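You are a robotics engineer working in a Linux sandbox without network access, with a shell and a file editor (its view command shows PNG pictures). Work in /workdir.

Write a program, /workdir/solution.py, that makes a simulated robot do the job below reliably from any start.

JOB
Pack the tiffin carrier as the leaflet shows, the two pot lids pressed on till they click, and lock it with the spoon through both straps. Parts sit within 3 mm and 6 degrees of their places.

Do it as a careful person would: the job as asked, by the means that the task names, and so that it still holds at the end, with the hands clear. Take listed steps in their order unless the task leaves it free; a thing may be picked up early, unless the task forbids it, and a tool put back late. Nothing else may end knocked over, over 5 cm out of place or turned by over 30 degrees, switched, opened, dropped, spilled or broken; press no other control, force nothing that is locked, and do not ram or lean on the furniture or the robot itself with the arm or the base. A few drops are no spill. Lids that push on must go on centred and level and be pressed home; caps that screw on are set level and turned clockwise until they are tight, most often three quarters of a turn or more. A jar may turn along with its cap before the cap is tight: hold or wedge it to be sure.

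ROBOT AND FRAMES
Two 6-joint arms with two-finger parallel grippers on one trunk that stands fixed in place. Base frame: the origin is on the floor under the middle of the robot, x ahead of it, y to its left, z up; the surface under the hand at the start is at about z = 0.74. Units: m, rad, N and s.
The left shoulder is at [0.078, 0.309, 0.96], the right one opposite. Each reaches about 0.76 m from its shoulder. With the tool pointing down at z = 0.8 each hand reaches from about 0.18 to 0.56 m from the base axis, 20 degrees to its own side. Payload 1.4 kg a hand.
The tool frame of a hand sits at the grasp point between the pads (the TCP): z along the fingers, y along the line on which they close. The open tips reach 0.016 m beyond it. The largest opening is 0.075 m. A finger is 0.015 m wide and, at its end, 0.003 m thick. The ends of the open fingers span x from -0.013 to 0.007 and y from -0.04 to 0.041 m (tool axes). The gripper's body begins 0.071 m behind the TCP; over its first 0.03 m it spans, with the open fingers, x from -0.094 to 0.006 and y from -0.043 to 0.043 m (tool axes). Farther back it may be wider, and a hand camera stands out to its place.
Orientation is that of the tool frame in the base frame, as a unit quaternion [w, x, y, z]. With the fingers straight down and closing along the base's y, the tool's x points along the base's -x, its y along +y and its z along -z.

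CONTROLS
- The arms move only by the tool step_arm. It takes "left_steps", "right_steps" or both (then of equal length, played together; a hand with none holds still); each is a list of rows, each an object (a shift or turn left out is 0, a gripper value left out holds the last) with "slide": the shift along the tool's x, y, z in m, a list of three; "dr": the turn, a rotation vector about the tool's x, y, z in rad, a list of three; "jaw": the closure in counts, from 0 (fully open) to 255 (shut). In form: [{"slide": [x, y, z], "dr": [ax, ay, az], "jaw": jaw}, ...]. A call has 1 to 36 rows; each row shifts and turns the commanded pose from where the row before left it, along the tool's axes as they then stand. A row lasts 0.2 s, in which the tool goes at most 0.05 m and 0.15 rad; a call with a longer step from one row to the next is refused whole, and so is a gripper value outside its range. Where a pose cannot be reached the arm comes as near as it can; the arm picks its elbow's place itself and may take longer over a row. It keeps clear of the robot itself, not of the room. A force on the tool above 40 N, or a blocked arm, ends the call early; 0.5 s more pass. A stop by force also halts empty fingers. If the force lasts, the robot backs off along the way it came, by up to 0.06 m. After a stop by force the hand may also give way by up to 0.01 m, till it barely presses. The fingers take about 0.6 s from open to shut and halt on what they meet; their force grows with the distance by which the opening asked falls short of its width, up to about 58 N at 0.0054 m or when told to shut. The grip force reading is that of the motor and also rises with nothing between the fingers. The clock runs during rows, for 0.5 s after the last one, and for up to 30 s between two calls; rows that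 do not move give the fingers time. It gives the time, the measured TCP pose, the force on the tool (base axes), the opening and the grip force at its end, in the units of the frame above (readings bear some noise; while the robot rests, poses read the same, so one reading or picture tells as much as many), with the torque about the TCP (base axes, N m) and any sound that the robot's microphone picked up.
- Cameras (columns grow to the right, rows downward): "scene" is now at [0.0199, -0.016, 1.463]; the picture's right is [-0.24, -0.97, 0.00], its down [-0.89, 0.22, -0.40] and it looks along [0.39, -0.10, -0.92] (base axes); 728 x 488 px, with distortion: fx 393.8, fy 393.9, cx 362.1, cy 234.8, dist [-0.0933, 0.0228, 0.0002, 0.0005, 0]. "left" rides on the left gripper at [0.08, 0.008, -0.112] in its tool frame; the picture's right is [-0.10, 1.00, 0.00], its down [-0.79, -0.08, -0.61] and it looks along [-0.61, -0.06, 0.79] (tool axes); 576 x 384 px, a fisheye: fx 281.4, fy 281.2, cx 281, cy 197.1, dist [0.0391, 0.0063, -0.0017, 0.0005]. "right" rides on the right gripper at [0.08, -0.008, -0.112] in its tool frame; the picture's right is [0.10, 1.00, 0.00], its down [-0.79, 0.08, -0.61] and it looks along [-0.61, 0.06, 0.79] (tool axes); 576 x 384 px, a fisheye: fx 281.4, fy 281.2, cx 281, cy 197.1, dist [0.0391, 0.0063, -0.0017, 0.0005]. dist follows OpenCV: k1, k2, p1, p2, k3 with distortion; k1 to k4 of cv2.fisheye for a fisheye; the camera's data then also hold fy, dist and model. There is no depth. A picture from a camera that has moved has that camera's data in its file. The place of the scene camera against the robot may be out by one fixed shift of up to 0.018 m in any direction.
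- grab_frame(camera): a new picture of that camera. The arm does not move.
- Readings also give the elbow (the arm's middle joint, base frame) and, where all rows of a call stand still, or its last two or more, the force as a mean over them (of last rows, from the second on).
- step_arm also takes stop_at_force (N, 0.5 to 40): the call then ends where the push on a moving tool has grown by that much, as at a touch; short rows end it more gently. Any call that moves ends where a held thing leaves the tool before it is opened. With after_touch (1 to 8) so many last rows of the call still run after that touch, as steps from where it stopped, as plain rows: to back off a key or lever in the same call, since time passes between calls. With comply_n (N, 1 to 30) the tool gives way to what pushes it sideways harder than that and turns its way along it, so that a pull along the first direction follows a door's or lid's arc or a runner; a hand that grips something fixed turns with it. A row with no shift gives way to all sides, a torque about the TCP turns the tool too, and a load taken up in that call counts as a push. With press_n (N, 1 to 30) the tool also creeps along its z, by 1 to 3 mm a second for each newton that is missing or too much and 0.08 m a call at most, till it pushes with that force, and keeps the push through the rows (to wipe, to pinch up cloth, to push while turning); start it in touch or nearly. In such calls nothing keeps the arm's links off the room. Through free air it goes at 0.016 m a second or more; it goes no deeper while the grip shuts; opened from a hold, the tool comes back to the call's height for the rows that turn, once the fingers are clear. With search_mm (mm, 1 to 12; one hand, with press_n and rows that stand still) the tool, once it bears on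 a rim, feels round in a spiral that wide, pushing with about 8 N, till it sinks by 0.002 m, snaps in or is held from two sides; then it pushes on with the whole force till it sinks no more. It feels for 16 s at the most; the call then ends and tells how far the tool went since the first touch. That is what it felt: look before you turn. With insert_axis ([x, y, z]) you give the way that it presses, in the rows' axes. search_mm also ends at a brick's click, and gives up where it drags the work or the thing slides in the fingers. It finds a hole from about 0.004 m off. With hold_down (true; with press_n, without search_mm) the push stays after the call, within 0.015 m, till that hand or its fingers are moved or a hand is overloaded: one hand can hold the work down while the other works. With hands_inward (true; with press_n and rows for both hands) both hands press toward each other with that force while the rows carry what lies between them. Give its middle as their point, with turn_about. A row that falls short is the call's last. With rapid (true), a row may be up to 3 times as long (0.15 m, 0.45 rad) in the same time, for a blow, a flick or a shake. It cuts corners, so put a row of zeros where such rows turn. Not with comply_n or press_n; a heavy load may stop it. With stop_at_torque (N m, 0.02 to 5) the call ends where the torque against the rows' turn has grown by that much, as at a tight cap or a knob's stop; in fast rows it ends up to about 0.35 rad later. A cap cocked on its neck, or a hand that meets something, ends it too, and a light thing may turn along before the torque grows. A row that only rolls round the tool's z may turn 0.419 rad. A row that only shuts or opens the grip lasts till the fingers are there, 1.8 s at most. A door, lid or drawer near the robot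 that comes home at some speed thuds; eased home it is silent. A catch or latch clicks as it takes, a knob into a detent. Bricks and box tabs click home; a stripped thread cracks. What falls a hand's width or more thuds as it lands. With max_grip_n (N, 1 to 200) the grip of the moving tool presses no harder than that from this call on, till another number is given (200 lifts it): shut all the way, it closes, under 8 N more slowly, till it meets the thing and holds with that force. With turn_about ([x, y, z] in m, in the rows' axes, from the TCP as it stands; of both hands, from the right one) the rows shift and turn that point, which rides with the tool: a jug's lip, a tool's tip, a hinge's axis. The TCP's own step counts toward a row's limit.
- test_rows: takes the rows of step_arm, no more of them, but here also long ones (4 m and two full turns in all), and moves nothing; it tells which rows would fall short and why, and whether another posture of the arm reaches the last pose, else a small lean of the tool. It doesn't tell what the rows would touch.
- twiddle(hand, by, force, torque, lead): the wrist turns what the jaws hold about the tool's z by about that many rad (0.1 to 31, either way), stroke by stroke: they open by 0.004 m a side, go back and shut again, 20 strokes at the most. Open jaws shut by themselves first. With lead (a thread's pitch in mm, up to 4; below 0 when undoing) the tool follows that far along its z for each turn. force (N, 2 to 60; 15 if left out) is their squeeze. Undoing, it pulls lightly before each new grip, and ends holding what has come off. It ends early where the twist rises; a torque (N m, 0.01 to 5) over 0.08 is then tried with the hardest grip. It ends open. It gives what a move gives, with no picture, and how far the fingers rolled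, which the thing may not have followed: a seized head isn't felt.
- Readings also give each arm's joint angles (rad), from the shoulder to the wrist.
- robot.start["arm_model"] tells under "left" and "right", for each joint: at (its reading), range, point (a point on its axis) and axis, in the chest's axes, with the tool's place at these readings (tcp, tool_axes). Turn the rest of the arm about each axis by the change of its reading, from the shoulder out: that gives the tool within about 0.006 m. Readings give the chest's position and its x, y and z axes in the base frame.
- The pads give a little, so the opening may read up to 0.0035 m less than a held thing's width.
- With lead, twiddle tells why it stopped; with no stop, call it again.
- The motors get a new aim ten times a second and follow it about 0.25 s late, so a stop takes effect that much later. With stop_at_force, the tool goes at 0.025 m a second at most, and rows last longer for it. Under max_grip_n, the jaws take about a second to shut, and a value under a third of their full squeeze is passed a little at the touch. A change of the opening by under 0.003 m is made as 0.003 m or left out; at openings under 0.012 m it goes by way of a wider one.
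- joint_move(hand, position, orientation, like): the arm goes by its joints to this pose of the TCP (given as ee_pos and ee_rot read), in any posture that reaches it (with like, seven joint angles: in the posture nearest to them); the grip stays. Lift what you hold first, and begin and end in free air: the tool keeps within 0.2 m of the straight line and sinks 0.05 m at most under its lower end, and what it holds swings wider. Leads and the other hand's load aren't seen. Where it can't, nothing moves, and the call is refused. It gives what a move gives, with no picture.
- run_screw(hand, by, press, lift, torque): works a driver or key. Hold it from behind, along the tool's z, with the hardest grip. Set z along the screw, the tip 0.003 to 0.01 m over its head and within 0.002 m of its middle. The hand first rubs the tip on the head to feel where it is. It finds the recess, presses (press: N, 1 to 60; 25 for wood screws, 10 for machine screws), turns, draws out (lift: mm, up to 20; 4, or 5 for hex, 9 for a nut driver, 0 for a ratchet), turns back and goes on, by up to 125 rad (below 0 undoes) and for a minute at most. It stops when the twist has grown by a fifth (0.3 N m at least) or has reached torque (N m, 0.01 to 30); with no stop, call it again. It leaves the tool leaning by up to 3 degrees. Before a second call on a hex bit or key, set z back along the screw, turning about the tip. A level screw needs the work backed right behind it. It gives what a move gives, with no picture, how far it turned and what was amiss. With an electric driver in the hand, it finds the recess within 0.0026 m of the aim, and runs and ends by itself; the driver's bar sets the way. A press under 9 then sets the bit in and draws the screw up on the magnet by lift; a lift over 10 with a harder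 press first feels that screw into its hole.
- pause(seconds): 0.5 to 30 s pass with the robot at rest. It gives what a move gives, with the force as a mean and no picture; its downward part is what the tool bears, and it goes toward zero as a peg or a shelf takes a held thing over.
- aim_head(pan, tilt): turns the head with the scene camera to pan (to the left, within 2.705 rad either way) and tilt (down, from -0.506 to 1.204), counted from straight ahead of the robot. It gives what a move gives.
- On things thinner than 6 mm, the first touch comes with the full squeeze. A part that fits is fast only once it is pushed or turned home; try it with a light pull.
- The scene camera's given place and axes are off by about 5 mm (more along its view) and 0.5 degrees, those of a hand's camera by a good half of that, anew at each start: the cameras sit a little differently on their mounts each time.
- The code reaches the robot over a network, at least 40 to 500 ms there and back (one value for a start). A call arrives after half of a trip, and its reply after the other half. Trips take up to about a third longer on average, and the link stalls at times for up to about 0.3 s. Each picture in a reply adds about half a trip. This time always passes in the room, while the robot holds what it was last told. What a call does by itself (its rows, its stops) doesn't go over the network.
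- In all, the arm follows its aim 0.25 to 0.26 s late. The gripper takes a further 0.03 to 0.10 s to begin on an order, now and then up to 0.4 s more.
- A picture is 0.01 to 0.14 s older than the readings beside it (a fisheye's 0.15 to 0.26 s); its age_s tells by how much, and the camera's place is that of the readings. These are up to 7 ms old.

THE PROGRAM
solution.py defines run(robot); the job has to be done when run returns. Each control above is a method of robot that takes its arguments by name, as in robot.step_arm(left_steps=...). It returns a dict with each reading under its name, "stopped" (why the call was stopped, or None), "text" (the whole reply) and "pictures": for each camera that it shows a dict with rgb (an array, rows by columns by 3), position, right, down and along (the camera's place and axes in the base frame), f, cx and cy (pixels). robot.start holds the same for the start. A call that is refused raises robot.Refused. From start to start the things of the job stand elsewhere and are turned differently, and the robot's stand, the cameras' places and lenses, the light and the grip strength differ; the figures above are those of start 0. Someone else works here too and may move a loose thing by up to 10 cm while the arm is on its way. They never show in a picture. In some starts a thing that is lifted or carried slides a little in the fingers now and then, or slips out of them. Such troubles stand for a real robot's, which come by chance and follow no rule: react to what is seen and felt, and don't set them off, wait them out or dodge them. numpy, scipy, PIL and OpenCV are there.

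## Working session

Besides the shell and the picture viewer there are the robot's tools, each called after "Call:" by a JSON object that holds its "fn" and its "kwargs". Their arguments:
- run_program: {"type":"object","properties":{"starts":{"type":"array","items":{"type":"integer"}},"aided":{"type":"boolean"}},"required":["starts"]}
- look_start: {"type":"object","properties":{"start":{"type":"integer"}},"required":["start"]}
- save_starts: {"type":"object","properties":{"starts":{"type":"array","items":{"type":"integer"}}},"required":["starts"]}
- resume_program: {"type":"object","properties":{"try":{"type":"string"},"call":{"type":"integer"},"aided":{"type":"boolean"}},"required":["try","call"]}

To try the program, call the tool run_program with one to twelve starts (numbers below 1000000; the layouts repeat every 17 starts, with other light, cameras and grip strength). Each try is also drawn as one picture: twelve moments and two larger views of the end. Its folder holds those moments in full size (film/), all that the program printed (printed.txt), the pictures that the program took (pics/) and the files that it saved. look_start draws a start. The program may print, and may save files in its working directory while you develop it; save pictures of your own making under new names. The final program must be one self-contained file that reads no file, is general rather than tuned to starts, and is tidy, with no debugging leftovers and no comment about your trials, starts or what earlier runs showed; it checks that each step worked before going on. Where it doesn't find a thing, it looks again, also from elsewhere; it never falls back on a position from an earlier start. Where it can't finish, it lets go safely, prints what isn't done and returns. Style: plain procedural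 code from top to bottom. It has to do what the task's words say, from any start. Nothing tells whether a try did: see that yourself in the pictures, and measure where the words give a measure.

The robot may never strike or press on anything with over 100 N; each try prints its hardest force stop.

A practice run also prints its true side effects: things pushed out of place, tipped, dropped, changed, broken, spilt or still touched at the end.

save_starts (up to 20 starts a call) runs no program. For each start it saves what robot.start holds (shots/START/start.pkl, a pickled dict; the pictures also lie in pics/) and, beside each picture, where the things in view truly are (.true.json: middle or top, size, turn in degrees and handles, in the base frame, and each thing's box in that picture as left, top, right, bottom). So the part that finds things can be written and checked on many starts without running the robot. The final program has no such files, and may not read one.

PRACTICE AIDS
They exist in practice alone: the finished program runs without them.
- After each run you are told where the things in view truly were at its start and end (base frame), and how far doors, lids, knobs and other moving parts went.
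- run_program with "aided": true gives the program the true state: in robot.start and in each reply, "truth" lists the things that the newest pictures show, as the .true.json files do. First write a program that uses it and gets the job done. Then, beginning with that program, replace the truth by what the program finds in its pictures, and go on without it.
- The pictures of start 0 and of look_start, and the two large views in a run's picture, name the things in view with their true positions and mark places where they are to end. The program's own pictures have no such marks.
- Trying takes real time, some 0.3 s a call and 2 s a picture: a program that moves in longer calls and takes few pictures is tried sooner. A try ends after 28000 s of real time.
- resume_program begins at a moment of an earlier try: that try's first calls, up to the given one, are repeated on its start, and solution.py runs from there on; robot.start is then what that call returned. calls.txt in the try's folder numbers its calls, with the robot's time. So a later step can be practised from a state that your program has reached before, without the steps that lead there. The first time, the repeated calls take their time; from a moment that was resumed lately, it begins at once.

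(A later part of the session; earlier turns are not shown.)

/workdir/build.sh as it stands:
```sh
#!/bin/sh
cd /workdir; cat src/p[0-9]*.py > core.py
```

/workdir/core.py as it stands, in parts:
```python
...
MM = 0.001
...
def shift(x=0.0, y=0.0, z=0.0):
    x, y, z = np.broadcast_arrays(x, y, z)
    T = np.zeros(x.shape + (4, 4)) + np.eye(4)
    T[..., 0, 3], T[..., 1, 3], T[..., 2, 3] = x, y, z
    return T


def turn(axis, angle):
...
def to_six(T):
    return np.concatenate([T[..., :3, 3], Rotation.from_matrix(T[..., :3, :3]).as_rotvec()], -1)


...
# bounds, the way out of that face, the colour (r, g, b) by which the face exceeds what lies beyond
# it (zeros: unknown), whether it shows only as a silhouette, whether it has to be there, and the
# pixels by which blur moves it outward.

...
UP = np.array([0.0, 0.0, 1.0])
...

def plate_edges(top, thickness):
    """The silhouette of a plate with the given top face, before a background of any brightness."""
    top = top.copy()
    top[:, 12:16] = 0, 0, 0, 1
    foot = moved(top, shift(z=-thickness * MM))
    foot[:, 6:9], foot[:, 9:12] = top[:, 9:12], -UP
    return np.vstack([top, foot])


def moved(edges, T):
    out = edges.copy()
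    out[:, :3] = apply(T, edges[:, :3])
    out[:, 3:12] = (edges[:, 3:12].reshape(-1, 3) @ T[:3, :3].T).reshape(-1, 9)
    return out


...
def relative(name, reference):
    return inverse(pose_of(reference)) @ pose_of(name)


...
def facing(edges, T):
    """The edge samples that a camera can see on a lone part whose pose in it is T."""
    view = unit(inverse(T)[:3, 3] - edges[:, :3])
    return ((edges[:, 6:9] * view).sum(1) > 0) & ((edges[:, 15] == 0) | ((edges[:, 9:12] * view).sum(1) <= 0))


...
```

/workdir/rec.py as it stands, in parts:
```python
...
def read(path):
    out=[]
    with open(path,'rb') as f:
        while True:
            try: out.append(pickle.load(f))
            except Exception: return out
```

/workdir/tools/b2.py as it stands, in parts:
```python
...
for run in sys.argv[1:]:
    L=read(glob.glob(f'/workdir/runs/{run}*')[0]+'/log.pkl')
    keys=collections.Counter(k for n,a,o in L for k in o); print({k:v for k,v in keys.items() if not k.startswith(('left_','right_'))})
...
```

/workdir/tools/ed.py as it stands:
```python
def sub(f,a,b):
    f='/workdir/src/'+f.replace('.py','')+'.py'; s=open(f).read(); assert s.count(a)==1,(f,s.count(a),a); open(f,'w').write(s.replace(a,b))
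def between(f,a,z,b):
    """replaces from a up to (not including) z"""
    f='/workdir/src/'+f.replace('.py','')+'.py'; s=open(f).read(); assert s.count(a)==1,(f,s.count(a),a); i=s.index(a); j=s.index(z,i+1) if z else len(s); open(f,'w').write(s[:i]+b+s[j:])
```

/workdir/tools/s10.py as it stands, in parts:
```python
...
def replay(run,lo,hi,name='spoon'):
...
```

```bash
cd /workdir/tools; export OMP_NUM_THREADS=1; python - <<'E'
from ed import *
between('p2_models','def plate_edges','def moved','''def plate_edges(top, thickness):
    """A plate with the given top face, before a background of any brightness; its sides lie in shade."""
    far, near = top.copy(), top.copy()
    far[:, 12:16], near[:, 15] = (0, 0, 0, 1), -1
    foot = moved(far, shift(z=-thickness * MM))
    foot[:, 6:9], foot[:, 9:12], foot[:, 16] = top[:, 9:12], -UP, 0
    return np.vstack([far, near, foot])


''')
sub('p3_filter',"((edges[:, 15] == 0) | ((edges[:, 9:12] * view).sum(1) <= 0))","(edges[:, 15] * (edges[:, 9:12] * view).sum(1) <= 0)")
sub('p2_models',"whether it shows only as a silhouette, whether it has to be there, and the\n# pixels","whether it shows only as a silhouette (-1: never as one), whether it has to be\n# there, and the pixels")
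E
cd ..; ./build.sh; cd tools; python s10.py 023_start56 740 840 l 790 817; cp ../view/a.png ../view/b.png; python s10.py 023_start61 812 945 l 826 907 939;  python - <<'E'
import cv2,numpy as np
a=cv2.imread('/workdir/view/a.png'); b=cv2.imread('/workdir/view/b.png'); cv2.imwrite('/workdir/view/a.png',np.vstack([b,a]))
E
```

```text
755 l tip [ 86.2  -0.5 211.6  -0.2  -1.2  -0.1] top43/76s1 han73/118s3 fra!36/75s0 spo91/114s2
759 l tip [ 83.3  -2.3 216.8  -0.5   0.1   0.2] han75/117s1 top44/76s0 fra!43/78s1 spo88/115s0
764 l tip [ 82.7  -3.7 218.7  -0.6   0.5   0.7] han68/117s0 top42/76s0 fra43/78s1 spo88/115s0
768 l tip [ 82.8  -3.8 220.8  -0.4   0.9   1.1] han70/117s0 top46/76s0 fra!41/78s0 spo88/115s0
772 l tip [ 66.   -5.1 218.7  -0.7   2.    0.6] han72/117s0 top45/76s0 fra47/78s1 spo83/115s0
779 l tip [ 66.9  -1.8 219.1   0.1   1.9  -0.1] han74/117s0 top53/76s1 fra44/78s1 spo87/115s0
786 l tip [ 66.5  -3.8 219.1   0.4   1.9   0.5] han73/117s0 top48/76s1 fra43/78s0 spo87/115s0
790 l tip [ 66.4  -4.6 219.2   0.2   1.9   0.7] han74/118s0 top49/76s1 fra!41/78s0 spo83/115s0
795 l tip [ 67.3  -3.6 219.1   0.3   2.    0.4] han79/118s0 top52/76s1 fra!39/78s0 spo82/115s2
800 l tip [ 67.4  -4.2 220.4   0.4   2.4   0.5] han71/118s0 top52/76s2 fra43/78s0 spo87/115s0
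805 l tip [ 67.4  -3.8 220.2   0.6   2.2   0.4] han77/118s0 top55/76s1 fra!42/78s0 spo85/115s0
812 l tip [ 66.6  -2.6 218.9   0.9   1.4   0.1] han77/118s0 top54/76s0 fra45/78s0 spo84/115s1
817 l tip [ 66.2  -3.3 220.6   1.3   1.7   0.3] han77/118s0 top54/76s1 fra46/78s0 spo81/115s0
822 l tip [ 68.   -5.9 219.8   0.6   1.6   0.8] han73/118s0 top51/76s1 fra45/78s0 spo85/115s1
828 l tip [ 67.7  -4.  218.2   0.9   1.2   0. ] han75/118s0 top52/76s2 fra44/78s0 spo89/115s0
832 l tip [ 67.7  -5.1 218.3   0.8   1.2   0.4] han71/118s1 top47/76s0 fra44/79s0 spo87/115s0
836 l tip [ 63.1  -4.7 216.    1.    1.3   0.3] han68/116s0 top49/75s1 fra!41/78s0 spo86/115s1
814 l tip [ 81.8   0.7 207.9  -0.6  -1.9  -0.4] top62/76s0 han74/133s3 fra!22/64s0 spo77/115s3
818 l tip [ 83.2  -0.4 213.2   0.   -1.    0. ] han77/134s0 top56/77s0 fra!22/65s1 spo70/115s1
822 l tip [ 69.7   0.4 209.1  -0.3  -0.9  -0.2] han73/134s1 top58/77s0 fra!25/64s2 spo71/113s0
826 l tip [ 70.3   1.7 207.8   0.7  -1.1  -0.3] han76/134s0 top57/76s0 fra!27/65s2 spo76/112s1
830 l tip [ 83.1   0.9 214.2   1.   -1.1  -0.1] han75/134s1 top58/76s1 fra!23/65s1 spo65/115s1
834 l tip [ 69.9   0.3 212.3   0.2  -0.   -0.6] han74/133s2 top59/76s1 fra!16/65s0 spo74/114s2
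838 l tip [ 70.   -0.3 207.7  -0.5  -2.1  -0.2] han72/133s1 top61/76s0 fra!15/65s0 spo77/112s1
842 l tip [ 83.    0.1 212.6  -0.6  -2.2  -0.1] han77/133s1 top56/76s0 fra!19/65s0 spo67/115s0
846 l tip [ 69.8  -0.4 207.8  -0.4  -2.1  -0.4] han72/133s0 top54/76s0 fra!17/65s0 spo73/112s1
850 l tip [ 69.7  -0.4 207.2  -0.4  -1.6  -0.6] han70/133s0 top65/76s0 fra!21/65s1 spo72/111s5
854 l tip [ 84.8  -1.4 211.5  -0.5  -1.6  -0.3] han78/133s1 top62/76s0 fra!17/64s0 spo69/115s0
858 l tip [ 82.6   1.5 215.3   0.1  -0.7  -0.9] han80/133s1 top64/76s1 fra!20/64s1 spo70/115s0
862 l tip [ 70.2   1.8 208.9  -0.4  -0.7  -0.8] han76/133s0 top62/76s1 fra!24/64s1 spo80/112s2
866 l tip [ 70.3   2.5 209.    0.1  -0.6  -0.9] han75/133s1 top59/76s2 fra!23/64s1 spo71/112s2
870 l tip [ 82.4   0.6 213.6   0.1  -0.8  -0.5] han76/133s0 top58/76s2 fra!24/64s0 spo74/115s0
874 l tip [ 69.6   0.4 210.7  -0.4   0.3  -0.8] han78/133s1 top60/76s1 fra!20/64s1 spo78/112s5
878 l tip [ 69.7   0.2 204.2   0.1  -2.6  -0.7] han80/133s0 top64/76s1 fra!14/64s0 spo!26/110s1
882 l tip [ 82.1  -3.4 216.4  -0.2  -1.1  -0.6] han80/133s1 top63/76s1 fra!15/64s0 spo73/115s2
886 l tip [ 83.4   0.2 217.2  -0.   -1.   -0.4] han79/133s0 top62/76s1 fra!14/64s0 spo68/115s0
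890 l tip [ 66.5   0.  213.7  -0.4  -0.   -0.4] han78/133s0 top57/76s1 fra!19/64s0 spo75/115s0
895 l tip [ 65.8  -0.  213.    0.   -0.3  -0.2] han75/133s0 top56/76s1 fra!27/64s1 spo78/115s0
902 l tip [ 64.2   0.3 213.2  -0.   -0.2  -0.1] han76/131s0 top60/76s1 fra!17/64s0 spo75/112s0
907 l tip [ 64.3   0.9 213.3   0.   -0.3  -0.1] han76/131s0 top60/76s1 fra!18/64s0 spo70/112s0
911 l tip [ 54.8   1.1 213.8  -0.2  -1.1  -0.5] han73/131s0 top59/76s1 fra!20/63s0 spo75/111s0
915 l tip [ 43.4  -0.6 214.8  -0.2   0.5  -0.1] han72/131s0 top60/76s1 fra!16/64s0 spo77/111s1
919 l tip [ 30.3   0.  213.7  -0.   -0.8  -0.2] han75/129s0 top61/76s0 fra!20/63s0 spo72/112s0
923 l tip [ 11.8  -0.3 212.5  -0.3  -1.2  -0.1] han66/129s0 top56/76s1 fra!24/63s0 spo71/111s0
927 l tip [ -5.4   0.5 212.2  -0.6  -1.7  -0.2] han67/129s0 top60/76s1 fra!18/63s1 spo69/113s1
931 l tip [-26.6   0.5 212.9  -0.2  -1.   -0.2] han71/129s0 top63/76s1 fra!21/63s0 spo59/112s2
935 l tip [-41.6   1.1 213.3   0.1  -1.2  -0.6] han71/131s0 top61/76s1 fra!14/62s1 spo63/112s0
939 l tip [-55.1   0.7 213.    0.5  -1.5  -0.8] han!65/130s0 top62/76s0 fra!21/62s1 spo70/112s0
```

View /workdir/view/a.png

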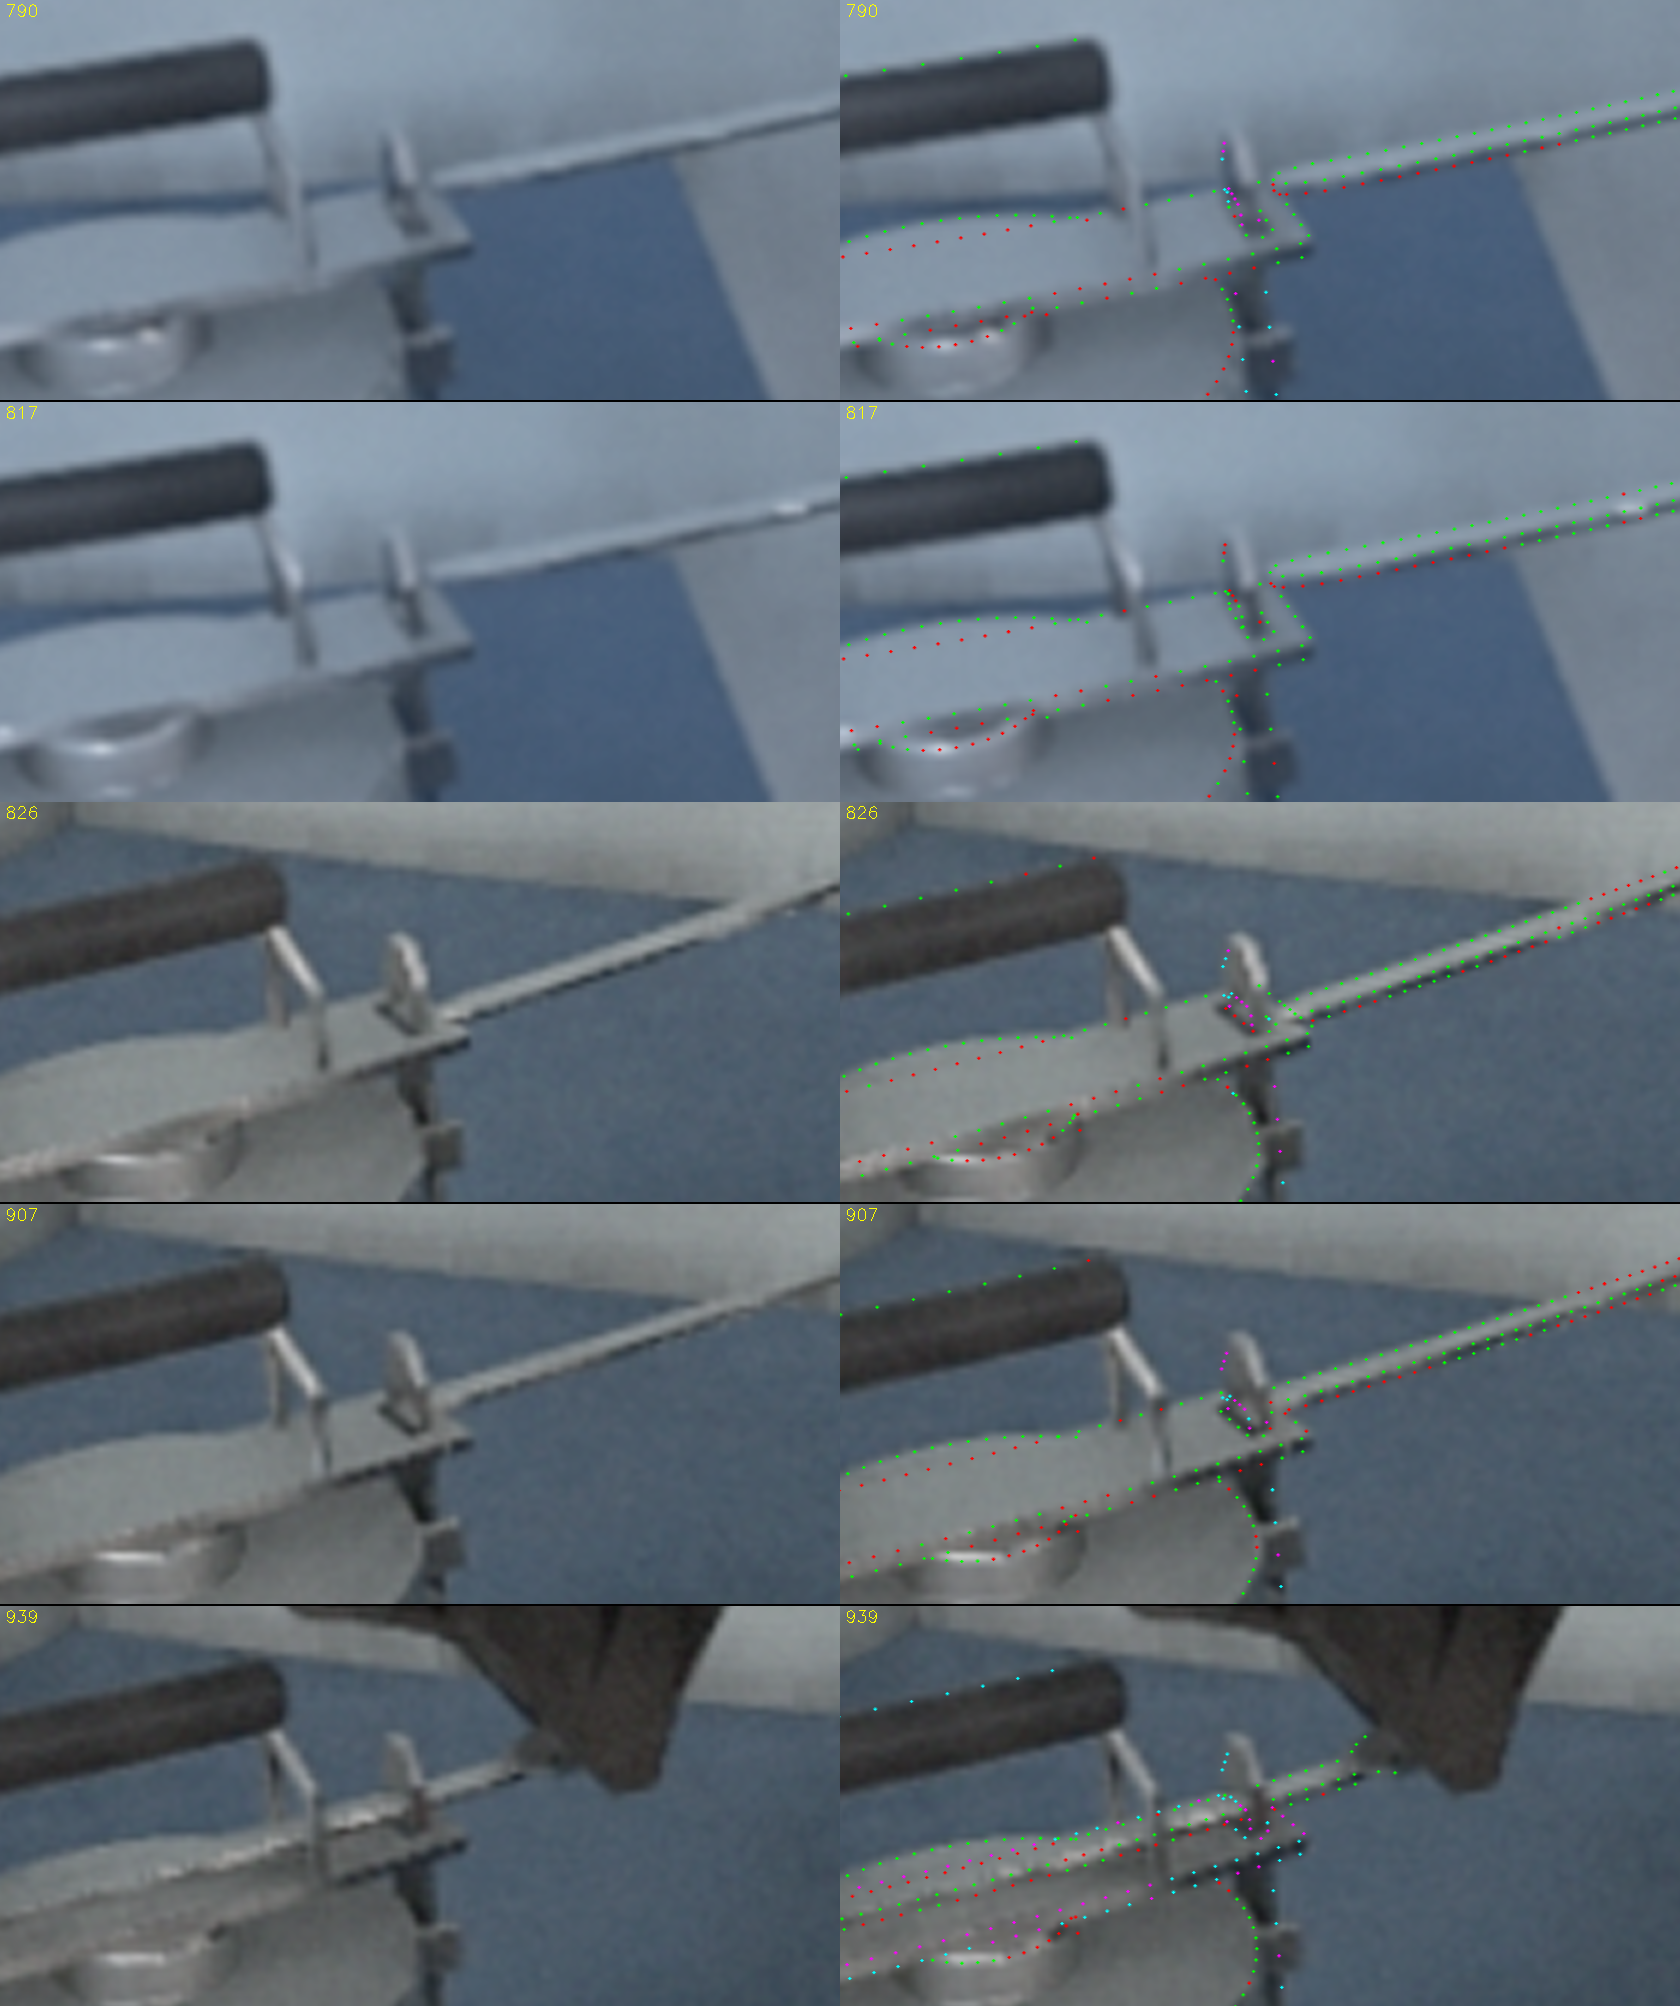

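```bash
cd /workdir/runs; for r in 014_* 023_*; do f=$r/trace.txt; [ -f $f ] || f=$r/printed.txt; echo "## $r"; grep -n "REENTER\|Mishap\|SLIP" $f | cut -c1-120 | awk '!s[substr($0,index($0,":"))]++' | head -12; done
```

```text
## 014_start19
## 014_start21
## 014_start23
## 014_start27
## 014_start28
## 014_start32
## 023_start52
14:  REENTER[16] red pot right moved [-435 -355] turned 0
18:  REENTER[19] red pot left moved [435 356] turned -0
623:Mishap with the red lid: no hand can take the red lid to its place.
## 023_start54
8:  REENTER[10] red pot right moved [-377 -511] turned -0
15:  REENTER[16] red pot right moved [2 13] turned -0
19:  REENTER[19] red pot left moved [-1 26] turned 0
22:  REENTER[21] red pot left moved [374 473] turned 0
36:Mishap with the inner lid 1: the inner lid 1 is not where it was.
40:  REENTER[36] inner lid 1 scene moved [73 -43] turned -0
93:   SLIP rice tier 52 67 [-3.1  2.4 -3.1  1.4  2.4 -0.9]
440:   SLIP empty tier 57 79 [-0.5  0.6  0.1  0.1 -0.2  2.2]
514:Mishap with the red pot: the red pot is not where it was.
## 023_start56
8:  REENTER[10] red pot right moved [3 -17] turned 0
11:  REENTER[12] red pot right moved [0 7] turned 0
12:  REENTER[12] red lid right moved [3 14] turned -0
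17:  REENTER[16] red lid right moved [-424 -372] turned 0
18:  REENTER[16] red pot right moved [411 360] turned -0
37:Mishap with the inner lid 1: the inner lid 1 is not where it was.
41:  REENTER[35] inner lid 1 scene moved [-75 33] turned -0
771:   SLIP red lid 28 42 [-0.3  0.2  0.4 -1.7  9.  -0.3]
1294:Mishap with the spoon: the spoon does not go in.
2236:   SLIP spoon 7 18 [ 3.5 -1.1  8.7 -0.1 11.8  1.2]
## 023_start58
8:  REENTER[10] red lid right moved [28 473] turned -0
13:  REENTER[14] red lid right moved [-29 -474] turned 0
74:Mishap with the frame: no free way for the right hand.
258:Mishap with the curry tier: the curry tier is not where it was.
262:  REENTER[198] curry tier scene moved [62 72] turned -4
1059:Mishap with the handle: the handle does not go in.
## 023_start61
1250:Mishap with the spoon: the right hand was stopped: stopped in row 3 (right hand): the held thing left the tool; the
1259:Mishap with the spoon: no hand can take the spoon to its place.
## 023_start64
325:Mishap with the inner lid 2: the inner lid 2 is not where it was.
329:  REENTER[259] inner lid 2 scene moved [-84 49] turned 0
434:Mishap with the inner lid 3: the inner lid 3 is not where it was.
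913:Mishap with the spoon: the right hand was stopped: stopped in row 12 (right hand): the force on the tool passed its 
```

```bash
cd /workdir/tools; export OMP_NUM_THREADS=1; cat > s11.py <<'E'
from s10 import *
import re
for run in sys.argv[1:]:
    txt=open(glob.glob(f'/workdir/runs/{run}*')[0]+'/trace.txt').read(); txt=txt[txt.index('===== handle'):]; txt=txt[:txt.index('===== spoon')] if '===== spoon' in txt else txt[:9000]
    ns=[int(a) for a in re.findall(r'p\[(\d+)\]',txt)]; tags={int(b):a+c for a,b,c in re.findall(r'(step|aligned|left|BLOCKED)\[(\d+)\] handle @frame 0,(\d+)',txt)}
    print(run)
    for n,cam,p,v in replay(run,ns[0],ns[-1],'handle'):
        if n in tags: f=v.get('handle',dict(found=0,edges=[],good=0)); T=relative('handle','frame'); print('  ',n,tags[n],(to_six(T@turn('z',np.pi*(T[0,0]<0)))*U).round(1),round(f['found']),len(f['edges']),f['good'])
E
python s11.py 023_start56 023_start58 023_start61 023_start64; grep -h "left\[" ../runs/023_*/trace.txt | awk 'NR%2==0' | grep -v "@table" | sed 's/+-.*//; s/left\[[0-9]*\]//' | sort | awk '{printf "%s;", $0} NR%2==0{print ""}' | cut -c1-170
```

```text
023_start56
   700 aligned245 [  1.   -1.6 244.8   0.1  -1.1   1.6] 52 73 True
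   702 step231 [  2.5   0.1 228.5   0.3  -1.8   0.3] 52 72 True
   713 aligned231 [  0.   -0.2 229.5   0.6  -1.2   0.4] 51 73 True
   715 step220 [ -0.4   0.6 220.3   0.7  -2.6  -0.1] 50 73 True
   717 aligned220 [ -0.6   0.5 219.7   0.7  -1.9  -0.4] 49 73 True
   719 step207 [  1.3   0.6 206.5   0.7  -1.9   0.2] 50 69 True
   722 left207 [  1.4  -1.  207.1  -1.1  -0.3   1.4] 82 119 True
   724 left207 [  1.3  -0.8 207.   -1.1  -0.4   1.3] 66 119 True
023_start58
023_start61
   652 aligned245 [-65.3  74.9 242.2  -0.1   1.6 -32.1] 50 73 True
   654 step231 [-64.1  72.8 231.4  -0.8   1.  -32.1] 44 73 True
   674 aligned231 [-66.5  73.9 232.1  -1.3   0.8 -31.8] 44 73 True
   676 step220 [-63.4  71.7 231.6  -2.   -0.2 -31.8] 47 73 True
   678 BLOCKED220 [-63.7  71.4 231.3  -2.   -0.2 -31.9] 48 74 True
   700 aligned231 [-65.6  71.7 233.7  -1.6   0.3 -31.7] 46 73 True
   702 step220 [-65.   71.4 231.3  -1.   -0.3 -32.3] 47 74 True
   704 BLOCKED220 [-64.5  71.5 231.1  -0.9  -0.4 -32.3] 48 75 True
   726 aligned231 [-62.8  73.8 232.   -0.2   0.3 -32.4] 48 75 True
   728 step220 [-62.7  73.2 230.3  -0.3   0.2 -32.3] 46 74 True
   730 BLOCKED220 [-62.5  73.  229.9  -0.3   0.4 -32.3] 46 74 True
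   752 aligned231 [-69.1  76.9 230.1   0.3   2.1 -32.5] 48 75 True
   754 aligned220 [-67.9  74.1 220.9  -0.2   2.  -32. ] 49 74 True
   760 aligned220 [-67.2  75.4 220.1   0.    1.4 -32.8] 45 75 True
   766 aligned220 [-68.3  73.9 219.5  -0.1   1.3 -32.3] 43 75 True
   774 aligned220 [-68.1  76.1 219.3   0.1   1.3 -32.6] 43 75 True
   780 aligned220 [-69.4  76.  219.6   0.    1.3 -32.7] 44 75 True
   782 step207 [-67.3  74.8 209.2   0.7   2.5 -32.6] 42 75 True
   784 BLOCKED207 [-67.6  74.6 209.2   0.6   2.6 -32.7] 41 74 True
   788 aligned220 [-68.6  73.9 219.8   0.4   1.3 -32.2] 47 75 True
   793 left207 [ -0.5   1.5 208.7  -0.1  -0.   -0.2] 23 104 False
   795 left207 [ -0.5   1.5 208.7  -0.1  -0.   -0.2] 27 131 False
023_start64
   640 aligned245 [  1.1  -1.1 244.    0.2  -0.8   0.1] 50 72 True
   642 step231 [ -0.6   0.1 229.6   1.   -1.4   0.5] 43 72 True
   645 aligned231 [  1.2  -0.2 230.6  -0.   -1.1  -0. ] 42 73 True
   647 step220 [  0.6   0.2 223.1   0.   -2.2   0.4] 46 73 True
   649 aligned220 [  1.1   0.1 222.9   0.4  -1.2  -0.3] 42 73 True
   651 step207 [  0.5   0.  207.2   0.2  -2.    0.3] 43 69 True
   654 left207 [ -0.5  -1.1 206.   -0.1  -0.7   0.2] 59 99 True
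   656 left207 [ -0.3  -1.  206.2  -0.   -0.8   0.1] 59 95 True
   chapati tier @curry 0,45: [0.4 0.3 0.6 -0.4 -0.1 -0.7] ;   chapati tier @curry 0,45: [0.6 -0.0 0.3 -0.5 -0.2 0.3] ;
   chapati tier @curry 0,45: [0.8 -0.0 0.7 -0.5 0.2 -0.1] ;   chapati tier @curry 0,45: [0.8 0.5 0.5 -0.4 -0.1 -0.5] ;
   chapati tier @curry 0,45: [1.3 -0.1 0.1 -0.4 -0.4 -0.3] ;   chapati tier @curry 0,45: [1.3 -0.4 1.0 -0.3 0.2 -0.8] ;
   curry tier @rice  0,45: [-0.3 -0.6 0.2 -0.1 0.0 -0.3] ;   curry tier @rice  0,45: [-0.8 -0.0 0.2 0.2 0.4 -0.1] ;
   curry tier @rice  0,45: [-1.9 0.6 -0.2 0.7 -0.1 0.5] ;   curry tier @rice  0,45: [0.3 0.2 0.2 0.4 -0.5 -0.7] ;
   curry tier @rice  0,45: [0.5 -0.5 0.4 -0.1 -0.2 0.3] ;   curry tier @rice  0,45: [0.8 -0.5 0.4 -0.2 0.2 -0.0] ;
   empty tier @chapa 0,45: [-0.1 -0.1 0.3 0.0 -0.1 0.1] ;   empty tier @chapa 0,45: [-0.1 -0.7 -0.5 0.6 -0.1 0.2] ;
   empty tier @chapa 0,45: [-1.2 0.1 -0.6 -0.4 -0.7 0.3] ;   empty tier @chapa 0,45: [0.0 -0.4 0.5 -0.3 0.5 -0.3] ;
   empty tier @chapa 0,45: [0.9 -1.6 0.9 0.2 -0.2 -0.2] ;   empty tier @chapa 0,45: [1.4 -0.0 -0.1 -0.0 -0.5 -0.1] ;
   green lid @green 0,19: [-0.4 0.2 -0.7 -0.5 -0.1 0.0] ;   green lid @green 0,19: [-0.4 1.3 -2.8 0.1 -0.6 -0.0] ;
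   green lid @green 0,19: [0.3 0.2 -0.7 0.4 -0.3 -0.0] ;   green lid @green 0,19: [1.1 1.2 -3.3 -0.8 -0.1 0.0] ;
   green pot @empty 0,9: [-0.1 0.5 -2.1 0.0 0.4 0.0] ;   green pot @empty 0,9: [-0.5 0.6 -2.5 -0.5 0.8 -0.0] ;
   green pot @empty 0,9: [-1.0 0.8 -2.4 -0.6 0.8 -0.0] ;   green pot @empty 0,9: [0.2 1.0 -2.6 -0.7 -0.5 0.0] ;
   green pot @empty 0,9: [0.3 0.3 -1.8 -0.6 -0.6 0.0] ;   handle @frame 0,207: [-1.0 -1.0 -2.4 -0.3 -1.3 0.1] ;
   handle @frame 0,207: [0.8 0.3 -0.4 -1.0 -0.8 0.6] ;   handle @frame 0,207: [1.3 -0.6 0.0 -0.5 -0.3 1.0] ;
   inner lid 1 @rice  0,28: [-0.2 -1.2 -1.5 -0.2 -1.9 0.0] ;   inner lid 1 @rice  0,28: [-1.3 -0.4 -0.9 -0.0 -0.6 0.0] ;
   inner lid 1 @rice  0,28: [-1.5 -0.7 -0.6 0.2 -0.6 -0.0] ;   inner lid 1 @rice  0,28: [0.1 -0.7 -0.8 -0.2 -0.5 0.0] ;
   inner lid 1 @rice  0,28: [1.0 -0.3 -1.5 -0.2 -0.9 0.0] ;   inner lid 1 @rice  0,28: [1.5 0.1 -0.5 -0.3 -0.9 0.0] ;
   inner lid 2 @curry 0,28: [-0.1 1.2 -0.1 -0.8 0.0 -0.0] ;   inner lid 2 @curry 0,28: [-0.4 -0.4 -0.3 -0.2 -0.2 0.0] ;
   inner lid 2 @curry 0,28: [-0.7 0.3 0.2 -0.9 -0.1 0.0] ;   inner lid 2 @curry 0,28: [-1.0 0.4 -0.1 -0.4 -0.1 0.0] ;
   inner lid 2 @curry 0,28: [-1.6 0.9 -0.3 -1.1 0.0 -0.0] ;   inner lid 2 @curry 0,28: [0.3 0.6 -0.4 -0.7 0.1 -0.0] ;
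   inner lid 3 @chapa 0,28: [-0.2 -0.1 -0.7 -0.3 0.1 -0.0] ;   inner lid 3 @chapa 0,28: [-0.6 0.1 -0.5 -0.6 -0.0 0.0] ;
   inner lid 3 @chapa 0,28: [-0.8 0.5 -0.5 -0.7 0.0 -0.0] ;   inner lid 3 @chapa 0,28: [-0.9 -0.3 0.1 -0.5 0.1 -0.0] ;
   inner lid 3 @chapa 0,28: [0.7 0.4 0.6 -0.2 0.2 -0.0] ;   inner lid 3 @chapa 0,28: [1.5 0.8 0.6 -0.4 0.4 -0.0] ;
   red lid @red p 0,19: [-0.1 -1.5 -3.7 -0.2 -0.2 0.0] ;   red lid @red p 0,19: [-0.2 -0.8 -4.0 -0.1 -1.0 0.0] ;
   red lid @red p 0,19: [-0.9 -2.0 -3.4 0.1 -0.0 -0.0] ;   red lid @red p 0,19: [0.6 -1.1 -4.0 -1.5 -0.6 0.0] ;
   red pot @empty 0,9: [-0.2 0.6 -0.7 0.5 -0.1 -0.0] ;   red pot @empty 0,9: [-0.5 0.2 -0.3 -0.2 -0.5 0.0] ;
   red pot @empty 0,9: [-0.9 -0.7 -0.8 -0.3 -0.4 0.0] ;   red pot @empty 0,9: [-1.1 -0.2 -0.7 -0.1 0.2 -0.0] ;
   red pot @empty 0,9: [0.2 0.1 -0.6 0.1 -0.3 -0.0] ;   rice tier @frame 0,4: [-0.5 -1.0 0.2 -0.5 -0.0 0.1] ;
   rice tier @frame 0,4: [-1.0 -0.1 0.8 0.1 0.3 0.4] ;   rice tier @frame 0,4: [-1.2 0.7 0.8 -0.3 1.3 -0.3] ;
   rice tier @frame 0,4: [-1.5 -0.1 0.9 -0.3 0.5 0.5] ;   rice tier @frame 0,4: [-1.7 0.2 0.2 -0.3 0.5 0.2] ;
   rice tier @frame 0,4: [-1.8 0.2 0.4 -0.3 0.6 1.0] ;   spoon @frame 14,208: [-44.0 16.5 -0.7 5.5 8.8 6.8] ;
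   top lid @empty 0,44: [-0.4 0.4 1.4 0.3 -0.5 -0.0] ;   top lid @empty 0,44: [-1.0 0.6 0.8 0.1 -0.1 -0.0] ;
   top lid @empty 0,44: [0.2 -0.1 0.9 0.1 0.5 0.0] ;   top lid @empty 0,44: [1.2 0.3 0.5 0.7 0.1 0.0] ;
```

```bash
cd /workdir/tools; export OMP_NUM_THREADS=1; sed -i "s/txt=txt\[txt.index('===== handle'):\]/txt=txt[re.search('===== handle.*frame',txt).start():]/; s/else txt\[:9000\]/else txt[:12000]/" s11.py; python s11.py 023_start58; sed -n '/===== handle/,$p' ../runs/023_start58/trace.txt | grep "=====\|step\|BLOCK\|left\|Mishap" | head -30 | cut -c1-120; sed -n 425,440p ../runs/023_start64/trace.txt | cut -c1-170
```

```text
023_start58
   670 aligned245 [  0.2  -1.5 245.9  -0.    0.4   0.1] 48 88 False
   672 step231 [  2.   -1.2 231.2   0.1  -0.6   0.6] 55 88 False
   674 aligned231 [  0.8  -1.  231.2   0.1  -0.5   1.2] 52 88 False
   676 step220 [  0.3   0.1 221.3   0.5  -2.2   0. ] 50 69 True
   678 aligned220 [  1.4  -0.  219.6  -0.   -1.2  -0.8] 50 69 True
   680 step207 [  1.2   0.2 208.4   0.2  -0.5  -0.9] 48 67 True
   682 BLOCKED207 [  1.2   0.7 208.8   0.3  -0.4  -0.3] 52 68 True
   684 aligned220 [  1.1   1.  218.5   0.4  -0.1  -0.3] 54 72 True
   686 step207 [ -0.6   1.3 209.8   0.5  -1.1  -0.5] 50 72 True
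   688 BLOCKED207 [ -1.2   1.3 209.7   0.5  -0.8  -0.4] 47 72 True
   692 aligned220 [  0.3  -0.5 222.2   0.1  -0.2   0. ] 56 72 True
   694 step207 [  1.9  -0.6 210.1   0.2   0.   -0.6] 50 69 True
   696 BLOCKED207 [  1.9  -0.4 210.2   0.2   0.1   0.3] 50 68 True
   698 aligned220 [  0.6  -0.4 217.5   0.2   0.1  -0.3] 52 72 True
   704 aligned220 [  0.5  -0.  218.7   0.3  -1.   -0. ] 50 72 True
   712 aligned220 [  0.1   1.1 217.9  -0.4  -0.8   0.2] 53 72 True
   714 step207 [  1.1   1.  211.3  -0.3  -0.5  -0.1] 54 68 True
   716 BLOCKED207 [  0.9   1.1 211.   -0.1  -0.5  -0.1] 51 68 True
   722 aligned220 [  1.4  -0.7 219.3   0.5  -0.4  -0.7] 52 72 True
   730 aligned220 [  1.6   0.4 219.2  -0.1  -0.2  -0.1] 51 72 True
   740 aligned220 [ -0.6   1.  218.2  -0.   -1.   -0.1] 51 72 True
   750 aligned220 [ -0.7  -0.9 221.   -0.1  -0.1   0.1] 56 72 True
   756 aligned220 [ -0.6  -1.4 219.   -0.    0.3   0.2] 51 72 True
   758 step207 [ -0.3  -0.4 210.5   0.5   0.6   0.1] 49 72 True
===== handle right 0.5 lean 12 [ 0.   1.9 47.8] table [ 220. -310.]
  step[44] handle @table 220,0: [-0.4 0.7 0.7 -0.2 0.2 0.2] +-[3.0 3.0 0.8 0.2 0.4]
  left[47] handle @table 220,0: [-1.8 -1.2 0.6 -0.7 0.3 -0.4] +-[1.3 1.3 0.5 0.2 0.2]
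  left[49] handle @table 220,0: [-1.9 -1.1 0.7 -0.6 0.3 -0.3] +-[1.3 1.3 0.4 0.1 0.2]
===== frame right 2.5 lean 32 [ 60.5   4.8 192.6] table [ 380. -150.]
Mishap with the frame: no free way for the right hand.
  step[73] frame @table 440,0: [-0.9 0.2 -0.3 0.0 -0.2 -0.2] +-[1.4 1.6 0.5 0.1 0.2]
  left[77] frame @table 440,0: [-0.9 0.3 0.2 0.3 0.3 -0.5] +-[1.0 1.1 0.3 0.1 0.1]
  left[79] frame @table 440,0: [-0.9 0.3 -0.2 0.3 0.3 -0.4] +-[1.0 1.1 0.3 0.1 0.1]
===== frame right 1.1 lean 0 [ 60.5   0.  194. ] table [ 377.9 -131. ]
  step[97] frame @table 378,0: [4.9 0.3 1.1 0.2 -0.5 -0.0] +-[1.0 1.1 0.3 0.1 0.1]
  left[101] frame @table 378,0: [5.1 0.4 0.6 -0.1 -0.1 -0.1] +-[0.8 0.9 0.3 0.1 0.1]
  left[103] frame @table 378,0: [5.1 0.3 0.5 -0.1 -0.1 -0.1] +-[0.8 0.9 0.2 0.1 0.0]
===== rice tier left 0.3 lean 16 [13.9 53.5 50.7] table [440.   0.]
   p[107] left frae:0.95/0
   p[109] left frae:0.92/0 inn3!:0.50/1
   p[111] left inn3!:0.47/1
   p[113] left inn3!:0.49/3
   p[115] left ricr:0.88/1 frae:0.89/0 inn3!:0.51/1
   p[118] left ricr:0.86/0 frae:0.93/0 hane!:0.43/0
   p[120] left ricr:0.99/0 frae:1.00/2 redd!:0.61/0
   p[122] left ricr:0.94/0 redd:0.99/9
  step[122] rice tier @table 440,0: [0.5 -0.2 0.4 -0.3 0.0 0.1] +-[0.9 1.1 0.2 0.1 0.1]
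   p[126] left frae:0.85/1
  left[126] rice tier @table 440,0: [0.3 -0.5 0.4 -0.1 0.0 0.1] +-[0.8 0.9 0.2 0.1 0.1]
   p[128] left frae:0.90/1
  left[128] rice tier @table 440,0: [0.2 -0.5 0.5 -0.1 0.0 0.1] +-[0.8 0.9 0.2 0.1 0.1]
===== rice tier right 0.2 lean 16 [24.7 49.4 50.7] frame [ 374.5 -134.8]
  step[146] rice tier @frame 0,200: [-0.1 -0.0 1.9 0.4 0.2 0.2] +-[0.4 0.5 0.3 0.2 0.1]
  step[148] rice tier @frame 0,198: [0.9 1.3 0.6 -0.4 -0.1 -0.2] +-[0.3 0.4 0.3 0.2 0.1]
  left[326] chapati tier @curry 0,45: [1.4 -0.0 -0.1 -0.4 -0.5 -0.4] +-[0.3 0.2 0.3 0.2 0.2]
   m[327] t=621 r rows 20 miss [0 1 6 -2 -0 -0] bias [2 -4 7 -1 -2 2] w 19.0 F [-1.5 -1.2 -0.5]
   p[328] right char:0.95/1 curr!:0.08/1 frae:1.00/1
  left[328] chapati tier @curry 0,45: [1.3 -0.1 0.1 -0.4 -0.4 -0.3] +-[0.3 0.2 0.3 0.1 0.1]
 == checkpoint errand at call 328
   p[329] scene char:0.86/1 curr!:0.00/0 frae:0.83/1
===== inner lid 3 right 0.4 lean 16 [-2.5  0.  20.7] chapati tier [ 421.5 -142.3]
   m[330] t=627 r rows 22 miss [-1 1 -1 -4 2 0] bias [1 -4 4 -1 -1 1] w 33.0 F [-3.5 -1.4 -0.2]
   p[331] right char:0.83/6 inn3!:1.00/44 frae!:0.00/1
Mishap with the inner lid 3: the inner lid 3 is not where it was.
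   m[332] t=630 r rows 10 miss [3 4 -8 11 -2 3] bias [2 -4 4 1 -2 1] w 33.0 F [1.5 0.0 -0.2]
   m[333] t=636 r rows 28 miss [-6 -6 -5 0 -10 -3] bias [1 -5 7 -2 -2 0] w 75.0 F [1.7 -1.3 1.2]
   p[334] scene char:0.87/0 frae:0.87/1
 == checkpoint errand at call 334
   p[335] scene char:0.87/0 frae:0.87/0
===== inner lid 3 right 0.3 lean 16 [-2.5  0.  20.7] chapati tier [ 421.6 -142.2]
```

```bash
cd /workdir/tools; export OMP_NUM_THREADS=1; cat c3.py; timeout 550 python c3.py "(52,54,56,58)" 023 2>&1 | cut -c1-220 | head -70
```

```text
from dev import *
def report(tr):
    out=[]
    for n in SHAPES:
        if n not in things: out.append(f'{n}:MISSING'); continue
        T=pose_of(n); c=[k for k in tr if k[:9]==n[:9]]; k=min(c,key=lambda k:np.linalg.norm(T[:2,3]-tr[k][:2,3]))
        d=np.linalg.norm(T[:2,3]-tr[k][:2,3]); dy=wrap(heading(T)-heading(tr[k]),SHAPES[n].get('period',1e-9))/DEG
        if d>0.025 or abs(dy)>4: out.append(f'{n}:{d*1e3:.0f}mm,{dy:.0f}deg')
    return out
for s in eval(sys.argv[1]):
    begin_belief(); arms.clear(); tr=truth_list(layout(s)); pics=[]; ims=[]
    def no(offers):
        global bad
        bad=[]
        for w,n,T,f in offers:
            d=min(np.linalg.norm(T[:2,3]-tr[k][:2,3]) for k in tr if k[:9]==n[:9])
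            if f and d>0.03 and w>0.5 and not any(np.linalg.norm(T[:2,3]-v[:2,3])<0.04 for v in tr.values()): bad.append(f'{n}@{T[0,3]:.2f},{T[1,3]:.2f}:{w:.2f}')
    C.note_offers=no; en=enter
    def en2(p,n,T): ent.append(n[:3]+n[-1]); en(p,n,T)
    C.enter=en2
    for p in survey_pictures(f'0*_start{s}' if len(sys.argv)<3 else f'{sys.argv[2]}_start{s}'):
        t0=time.time(); ent=[]
        if p['camera']!='scene': study_fingers(p)
        v=study(p); add_hues(p); search(p,v,[n for n in SHAPES if n not in things or n in v])
        print(s,p['camera'],f'{time.time()-t0:.1f}s','bad',[n for n in v if not v[n]['good']],'new',*ent,'|',*report(tr),'| false',*bad)
        im=p['rgb'][:,:,::-1].copy(); im[(p['table']>0)]//=4; im[p['clear']==0]=(60,0,60); ims.append(cv2.resize(im,(576,384)))
    sheet(ims,1740)
52 scene 5.0s bad [] new inn1 inn2 spon hane inn3 empr topd curr gret char ricr redt frae redd | green lid:MISSING | false frame@0.32,0.38:0.51
52 right 5.1s bad [] new | green lid:MISSING | false spoon@0.70,-0.26:0.54
52 right 4.9s bad [] new | green lid:MISSING | false
52 right 3.4s bad [] new | green lid:MISSING | false
52 right 5.1s bad [] new | green lid:MISSING | false spoon@0.70,-0.29:0.53
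52 left 5.1s bad [] new | green lid:MISSING | false spoon@0.70,-0.18:0.63
52 left 2.6s bad [] new | green lid:MISSING | false
52 left 3.3s bad ['inner lid 2'] new | green lid:MISSING | false
52 left 2.8s bad [] new gred | | false
52 scene 4.9s bad [] new | | false frame@0.32,0.38:0.53
52 scene 5.2s bad [] new | | false
52 right 3.5s bad [] new | | false
52 right 3.5s bad ['red pot'] new frae | | false
52 right 3.5s bad [] new | | false
52 right 3.6s bad [] new | | false
52 right 3.5s bad [] new | | false spoon@0.68,0.16:0.52
52 right 3.9s bad ['frame', 'red pot'] new | | false spoon@0.70,-0.30:0.55
52 right 2.6s bad [] new | | false
52 right 2.9s bad [] new | | false
52 right 2.4s bad [] new | | false top lid@0.41,-0.17:0.54 spoon@0.15,-0.37:0.77 spoon@0.15,-0.43:0.72 spoon@0.15,-0.39:0.72 spoon@0.16,-0.34:0.80 spoon@0.15,-0.45:0.66
52 right 2.4s bad [] new | | false top lid@0.41,-0.17:0.53 spoon@0.15,-0.43:0.72 spoon@0.16,-0.35:0.66
52 right 2.8s bad [] new | | false top lid@0.41,-0.17:0.54 spoon@0.71,-0.29:0.56
52 scene 4.9s bad ['frame'] new frae | frame:173mm,-56deg | false frame@0.41,-0.17:0.73
52 right 2.0s bad [] new | frame:173mm,-56deg | false
52 right 2.1s bad [] new ricr empr | frame:173mm,-56deg chapati tier:MISSING empty tier:153mm,31deg | false
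52 right 2.1s bad ['curry tier'] new | frame:173mm,-56deg chapati tier:MISSING empty tier:152mm,31deg | false
52 right 2.1s bad [] new | frame:173mm,-56deg chapati tier:MISSING empty tier:152mm,31deg | false
52 right 2.1s bad ['red pot'] new ricr redt | frame:173mm,-56deg chapati tier:MISSING empty tier:152mm,30deg | false
52 right 2.1s bad ['rice tier', 'curry tier', 'red pot'] new char | frame:173mm,-56deg empty tier:MISSING | false
52 right 2.7s bad ['inner lid 3', 'rice tier'] new | frame:173mm,-57deg empty tier:MISSING | false red lid@0.65,0.37:0.69
52 right 2.6s bad ['inner lid 3', 'rice tier'] new | frame:173mm,-57deg empty tier:MISSING | false red lid@0.65,0.37:0.65
52 right 2.6s bad ['inner lid 3', 'rice tier'] new | frame:173mm,-57deg empty tier:MISSING | false red lid@0.65,0.37:0.64
52 right 2.6s bad ['inner lid 3', 'rice tier'] new | frame:173mm,-57deg empty tier:MISSING | false red lid@0.65,0.37:0.69
52 right 2.5s bad ['inner lid 3', 'rice tier'] new | frame:173mm,-57deg empty tier:MISSING | false
52 right 2.6s bad ['inner lid 3', 'rice tier'] new | frame:173mm,-57deg empty tier:MISSING | false red lid@0.65,0.37:0.58
52 right 2.6s bad ['inner lid 3', 'rice tier'] new | frame:173mm,-57deg empty tier:MISSING | false
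52 right 2.6s bad ['inner lid 3', 'rice tier'] new | frame:173mm,-57deg empty tier:MISSING | false
52 right 2.6s bad ['inner lid 3', 'rice tier'] new | frame:173mm,-57deg empty tier:MISSING | false
52 right 2.5s bad ['inner lid 3'] new | frame:172mm,-57deg empty tier:MISSING | false
52 right 2.5s bad ['inner lid 3'] new | frame:172mm,-57deg empty tier:MISSING | false
52 right 2.5s bad ['inner lid 3'] new | frame:172mm,-57deg empty tier:MISSING | false
52 right 2.5s bad ['inner lid 3', 'rice tier'] new | frame:172mm,-57deg empty tier:MISSING | false
52 right 2.4s bad ['frame', 'rice tier'] new | frame:172mm,-57deg empty tier:MISSING | false
52 scene 4.7s bad ['rice tier'] new empr ricr | frame:MISSING rice tier:260mm,-48deg | false rice tier@0.41,-0.17:0.68
52 right 2.5s bad ['rice tier'] new | frame:MISSING rice tier:260mm,-48deg | false
52 right 1.1s bad ['rice tier'] new | frame:MISSING rice tier:260mm,-48deg | false
52 right 1.1s bad ['rice tier', 'inner lid 3'] new | frame:MISSING rice tier:260mm,-48deg | false
52 right 1.1s bad ['rice tier', 'inner lid 3'] new | frame:MISSING rice tier:260mm,-48deg | false
52 right 2.5s bad ['inner lid 1', 'rice tier'] new | frame:MISSING rice tier:260mm,-48deg | false
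52 right 1.5s bad ['rice tier', 'inner lid 1'] new | frame:MISSING rice tier:260mm,-48deg | false
52 right 1.1s bad ['rice tier', 'inner lid 1', 'curry tier', 'green lid'] new frae | frame:172mm,-57deg rice tier:MISSING | false frame@0.41,-0.17:0.56
52 right 0.9s bad ['frame', 'inner lid 1'] new | frame:172mm,-57deg rice tier:MISSING | false
52 right 1.0s bad ['frame', 'inner lid 1'] new | frame:172mm,-57deg rice tier:MISSING | false
52 right 1.0s bad ['frame', 'inner lid 1', 'empty tier'] new | frame:172mm,-57deg rice tier:MISSING | false
52 right 2.8s bad ['inner lid 1'] new | frame:172mm,-57deg rice tier:MISSING | false frame@0.41,-0.17:0.70 top lid@0.41,-0.16:0.61
52 scene 4.9s bad ['inner lid 1'] new | frame:172mm,-57deg rice tier:MISSING | false rice tier@0.41,-0.17:0.50 empty tier@0.41,-0.17:0.64 frame@0.32,0.38:0.51 frame@0.44,-0.18:0.52
52 left 0.7s bad ['green pot'] new | frame:172mm,-57deg rice tier:MISSING | false
52 left 0.7s bad ['green pot'] new | frame:172mm,-57deg rice tier:MISSING | false
52 left 0.6s bad ['green pot'] new | frame:172mm,-57deg rice tier:MISSING | false
52 left 0.5s bad ['curry tier'] new | frame:172mm,-57deg rice tier:MISSING | false
52 left 0.7s bad ['curry tier', 'red pot'] new | frame:172mm,-57deg rice tier:MISSING | false
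52 left 1.3s bad ['curry tier'] new | frame:172mm,-57deg rice tier:MISSING | false
52 left 0.8s bad ['curry tier'] new | frame:172mm,-57deg rice tier:MISSING | false
52 left 1.3s bad ['curry tier'] new curr | frame:172mm,-57deg rice tier:MISSING curry tier:281mm,-60deg | false curry tier@0.44,0.04:0.87
52 left 1.2s bad [] new | frame:172mm,-57deg rice tier:MISSING curry tier:281mm,-60deg | false curry tier@0.44,0.04:0.89
52 scene 4.3s bad ['inner lid 1'] new | frame:172mm,-57deg rice tier:MISSING curry tier:281mm,-60deg | false empty tier@0.41,-0.17:0.60 frame@0.44,-0.18:0.58
52 right 0.8s bad [] new | frame:172mm,-57deg rice tier:MISSING curry tier:281mm,-60deg | false curry tier@0.44,0.04:0.89
52 right 0.7s bad [] new | frame:172mm,-57deg rice tier:MISSING curry tier:282mm,-60deg | false curry tier@0.44,0.04:0.84
52 right 2.0s bad [] new | frame:172mm,-57deg rice tier:MISSING curry tier:282mm,-60deg | false curry tier@0.44,0.04:0.80
52 right 2.0s bad ['curry tier'] new | frame:172mm,-57deg rice tier:MISSING curry tier:282mm,-60deg | false curry tier@0.44,0.04:0.66
```

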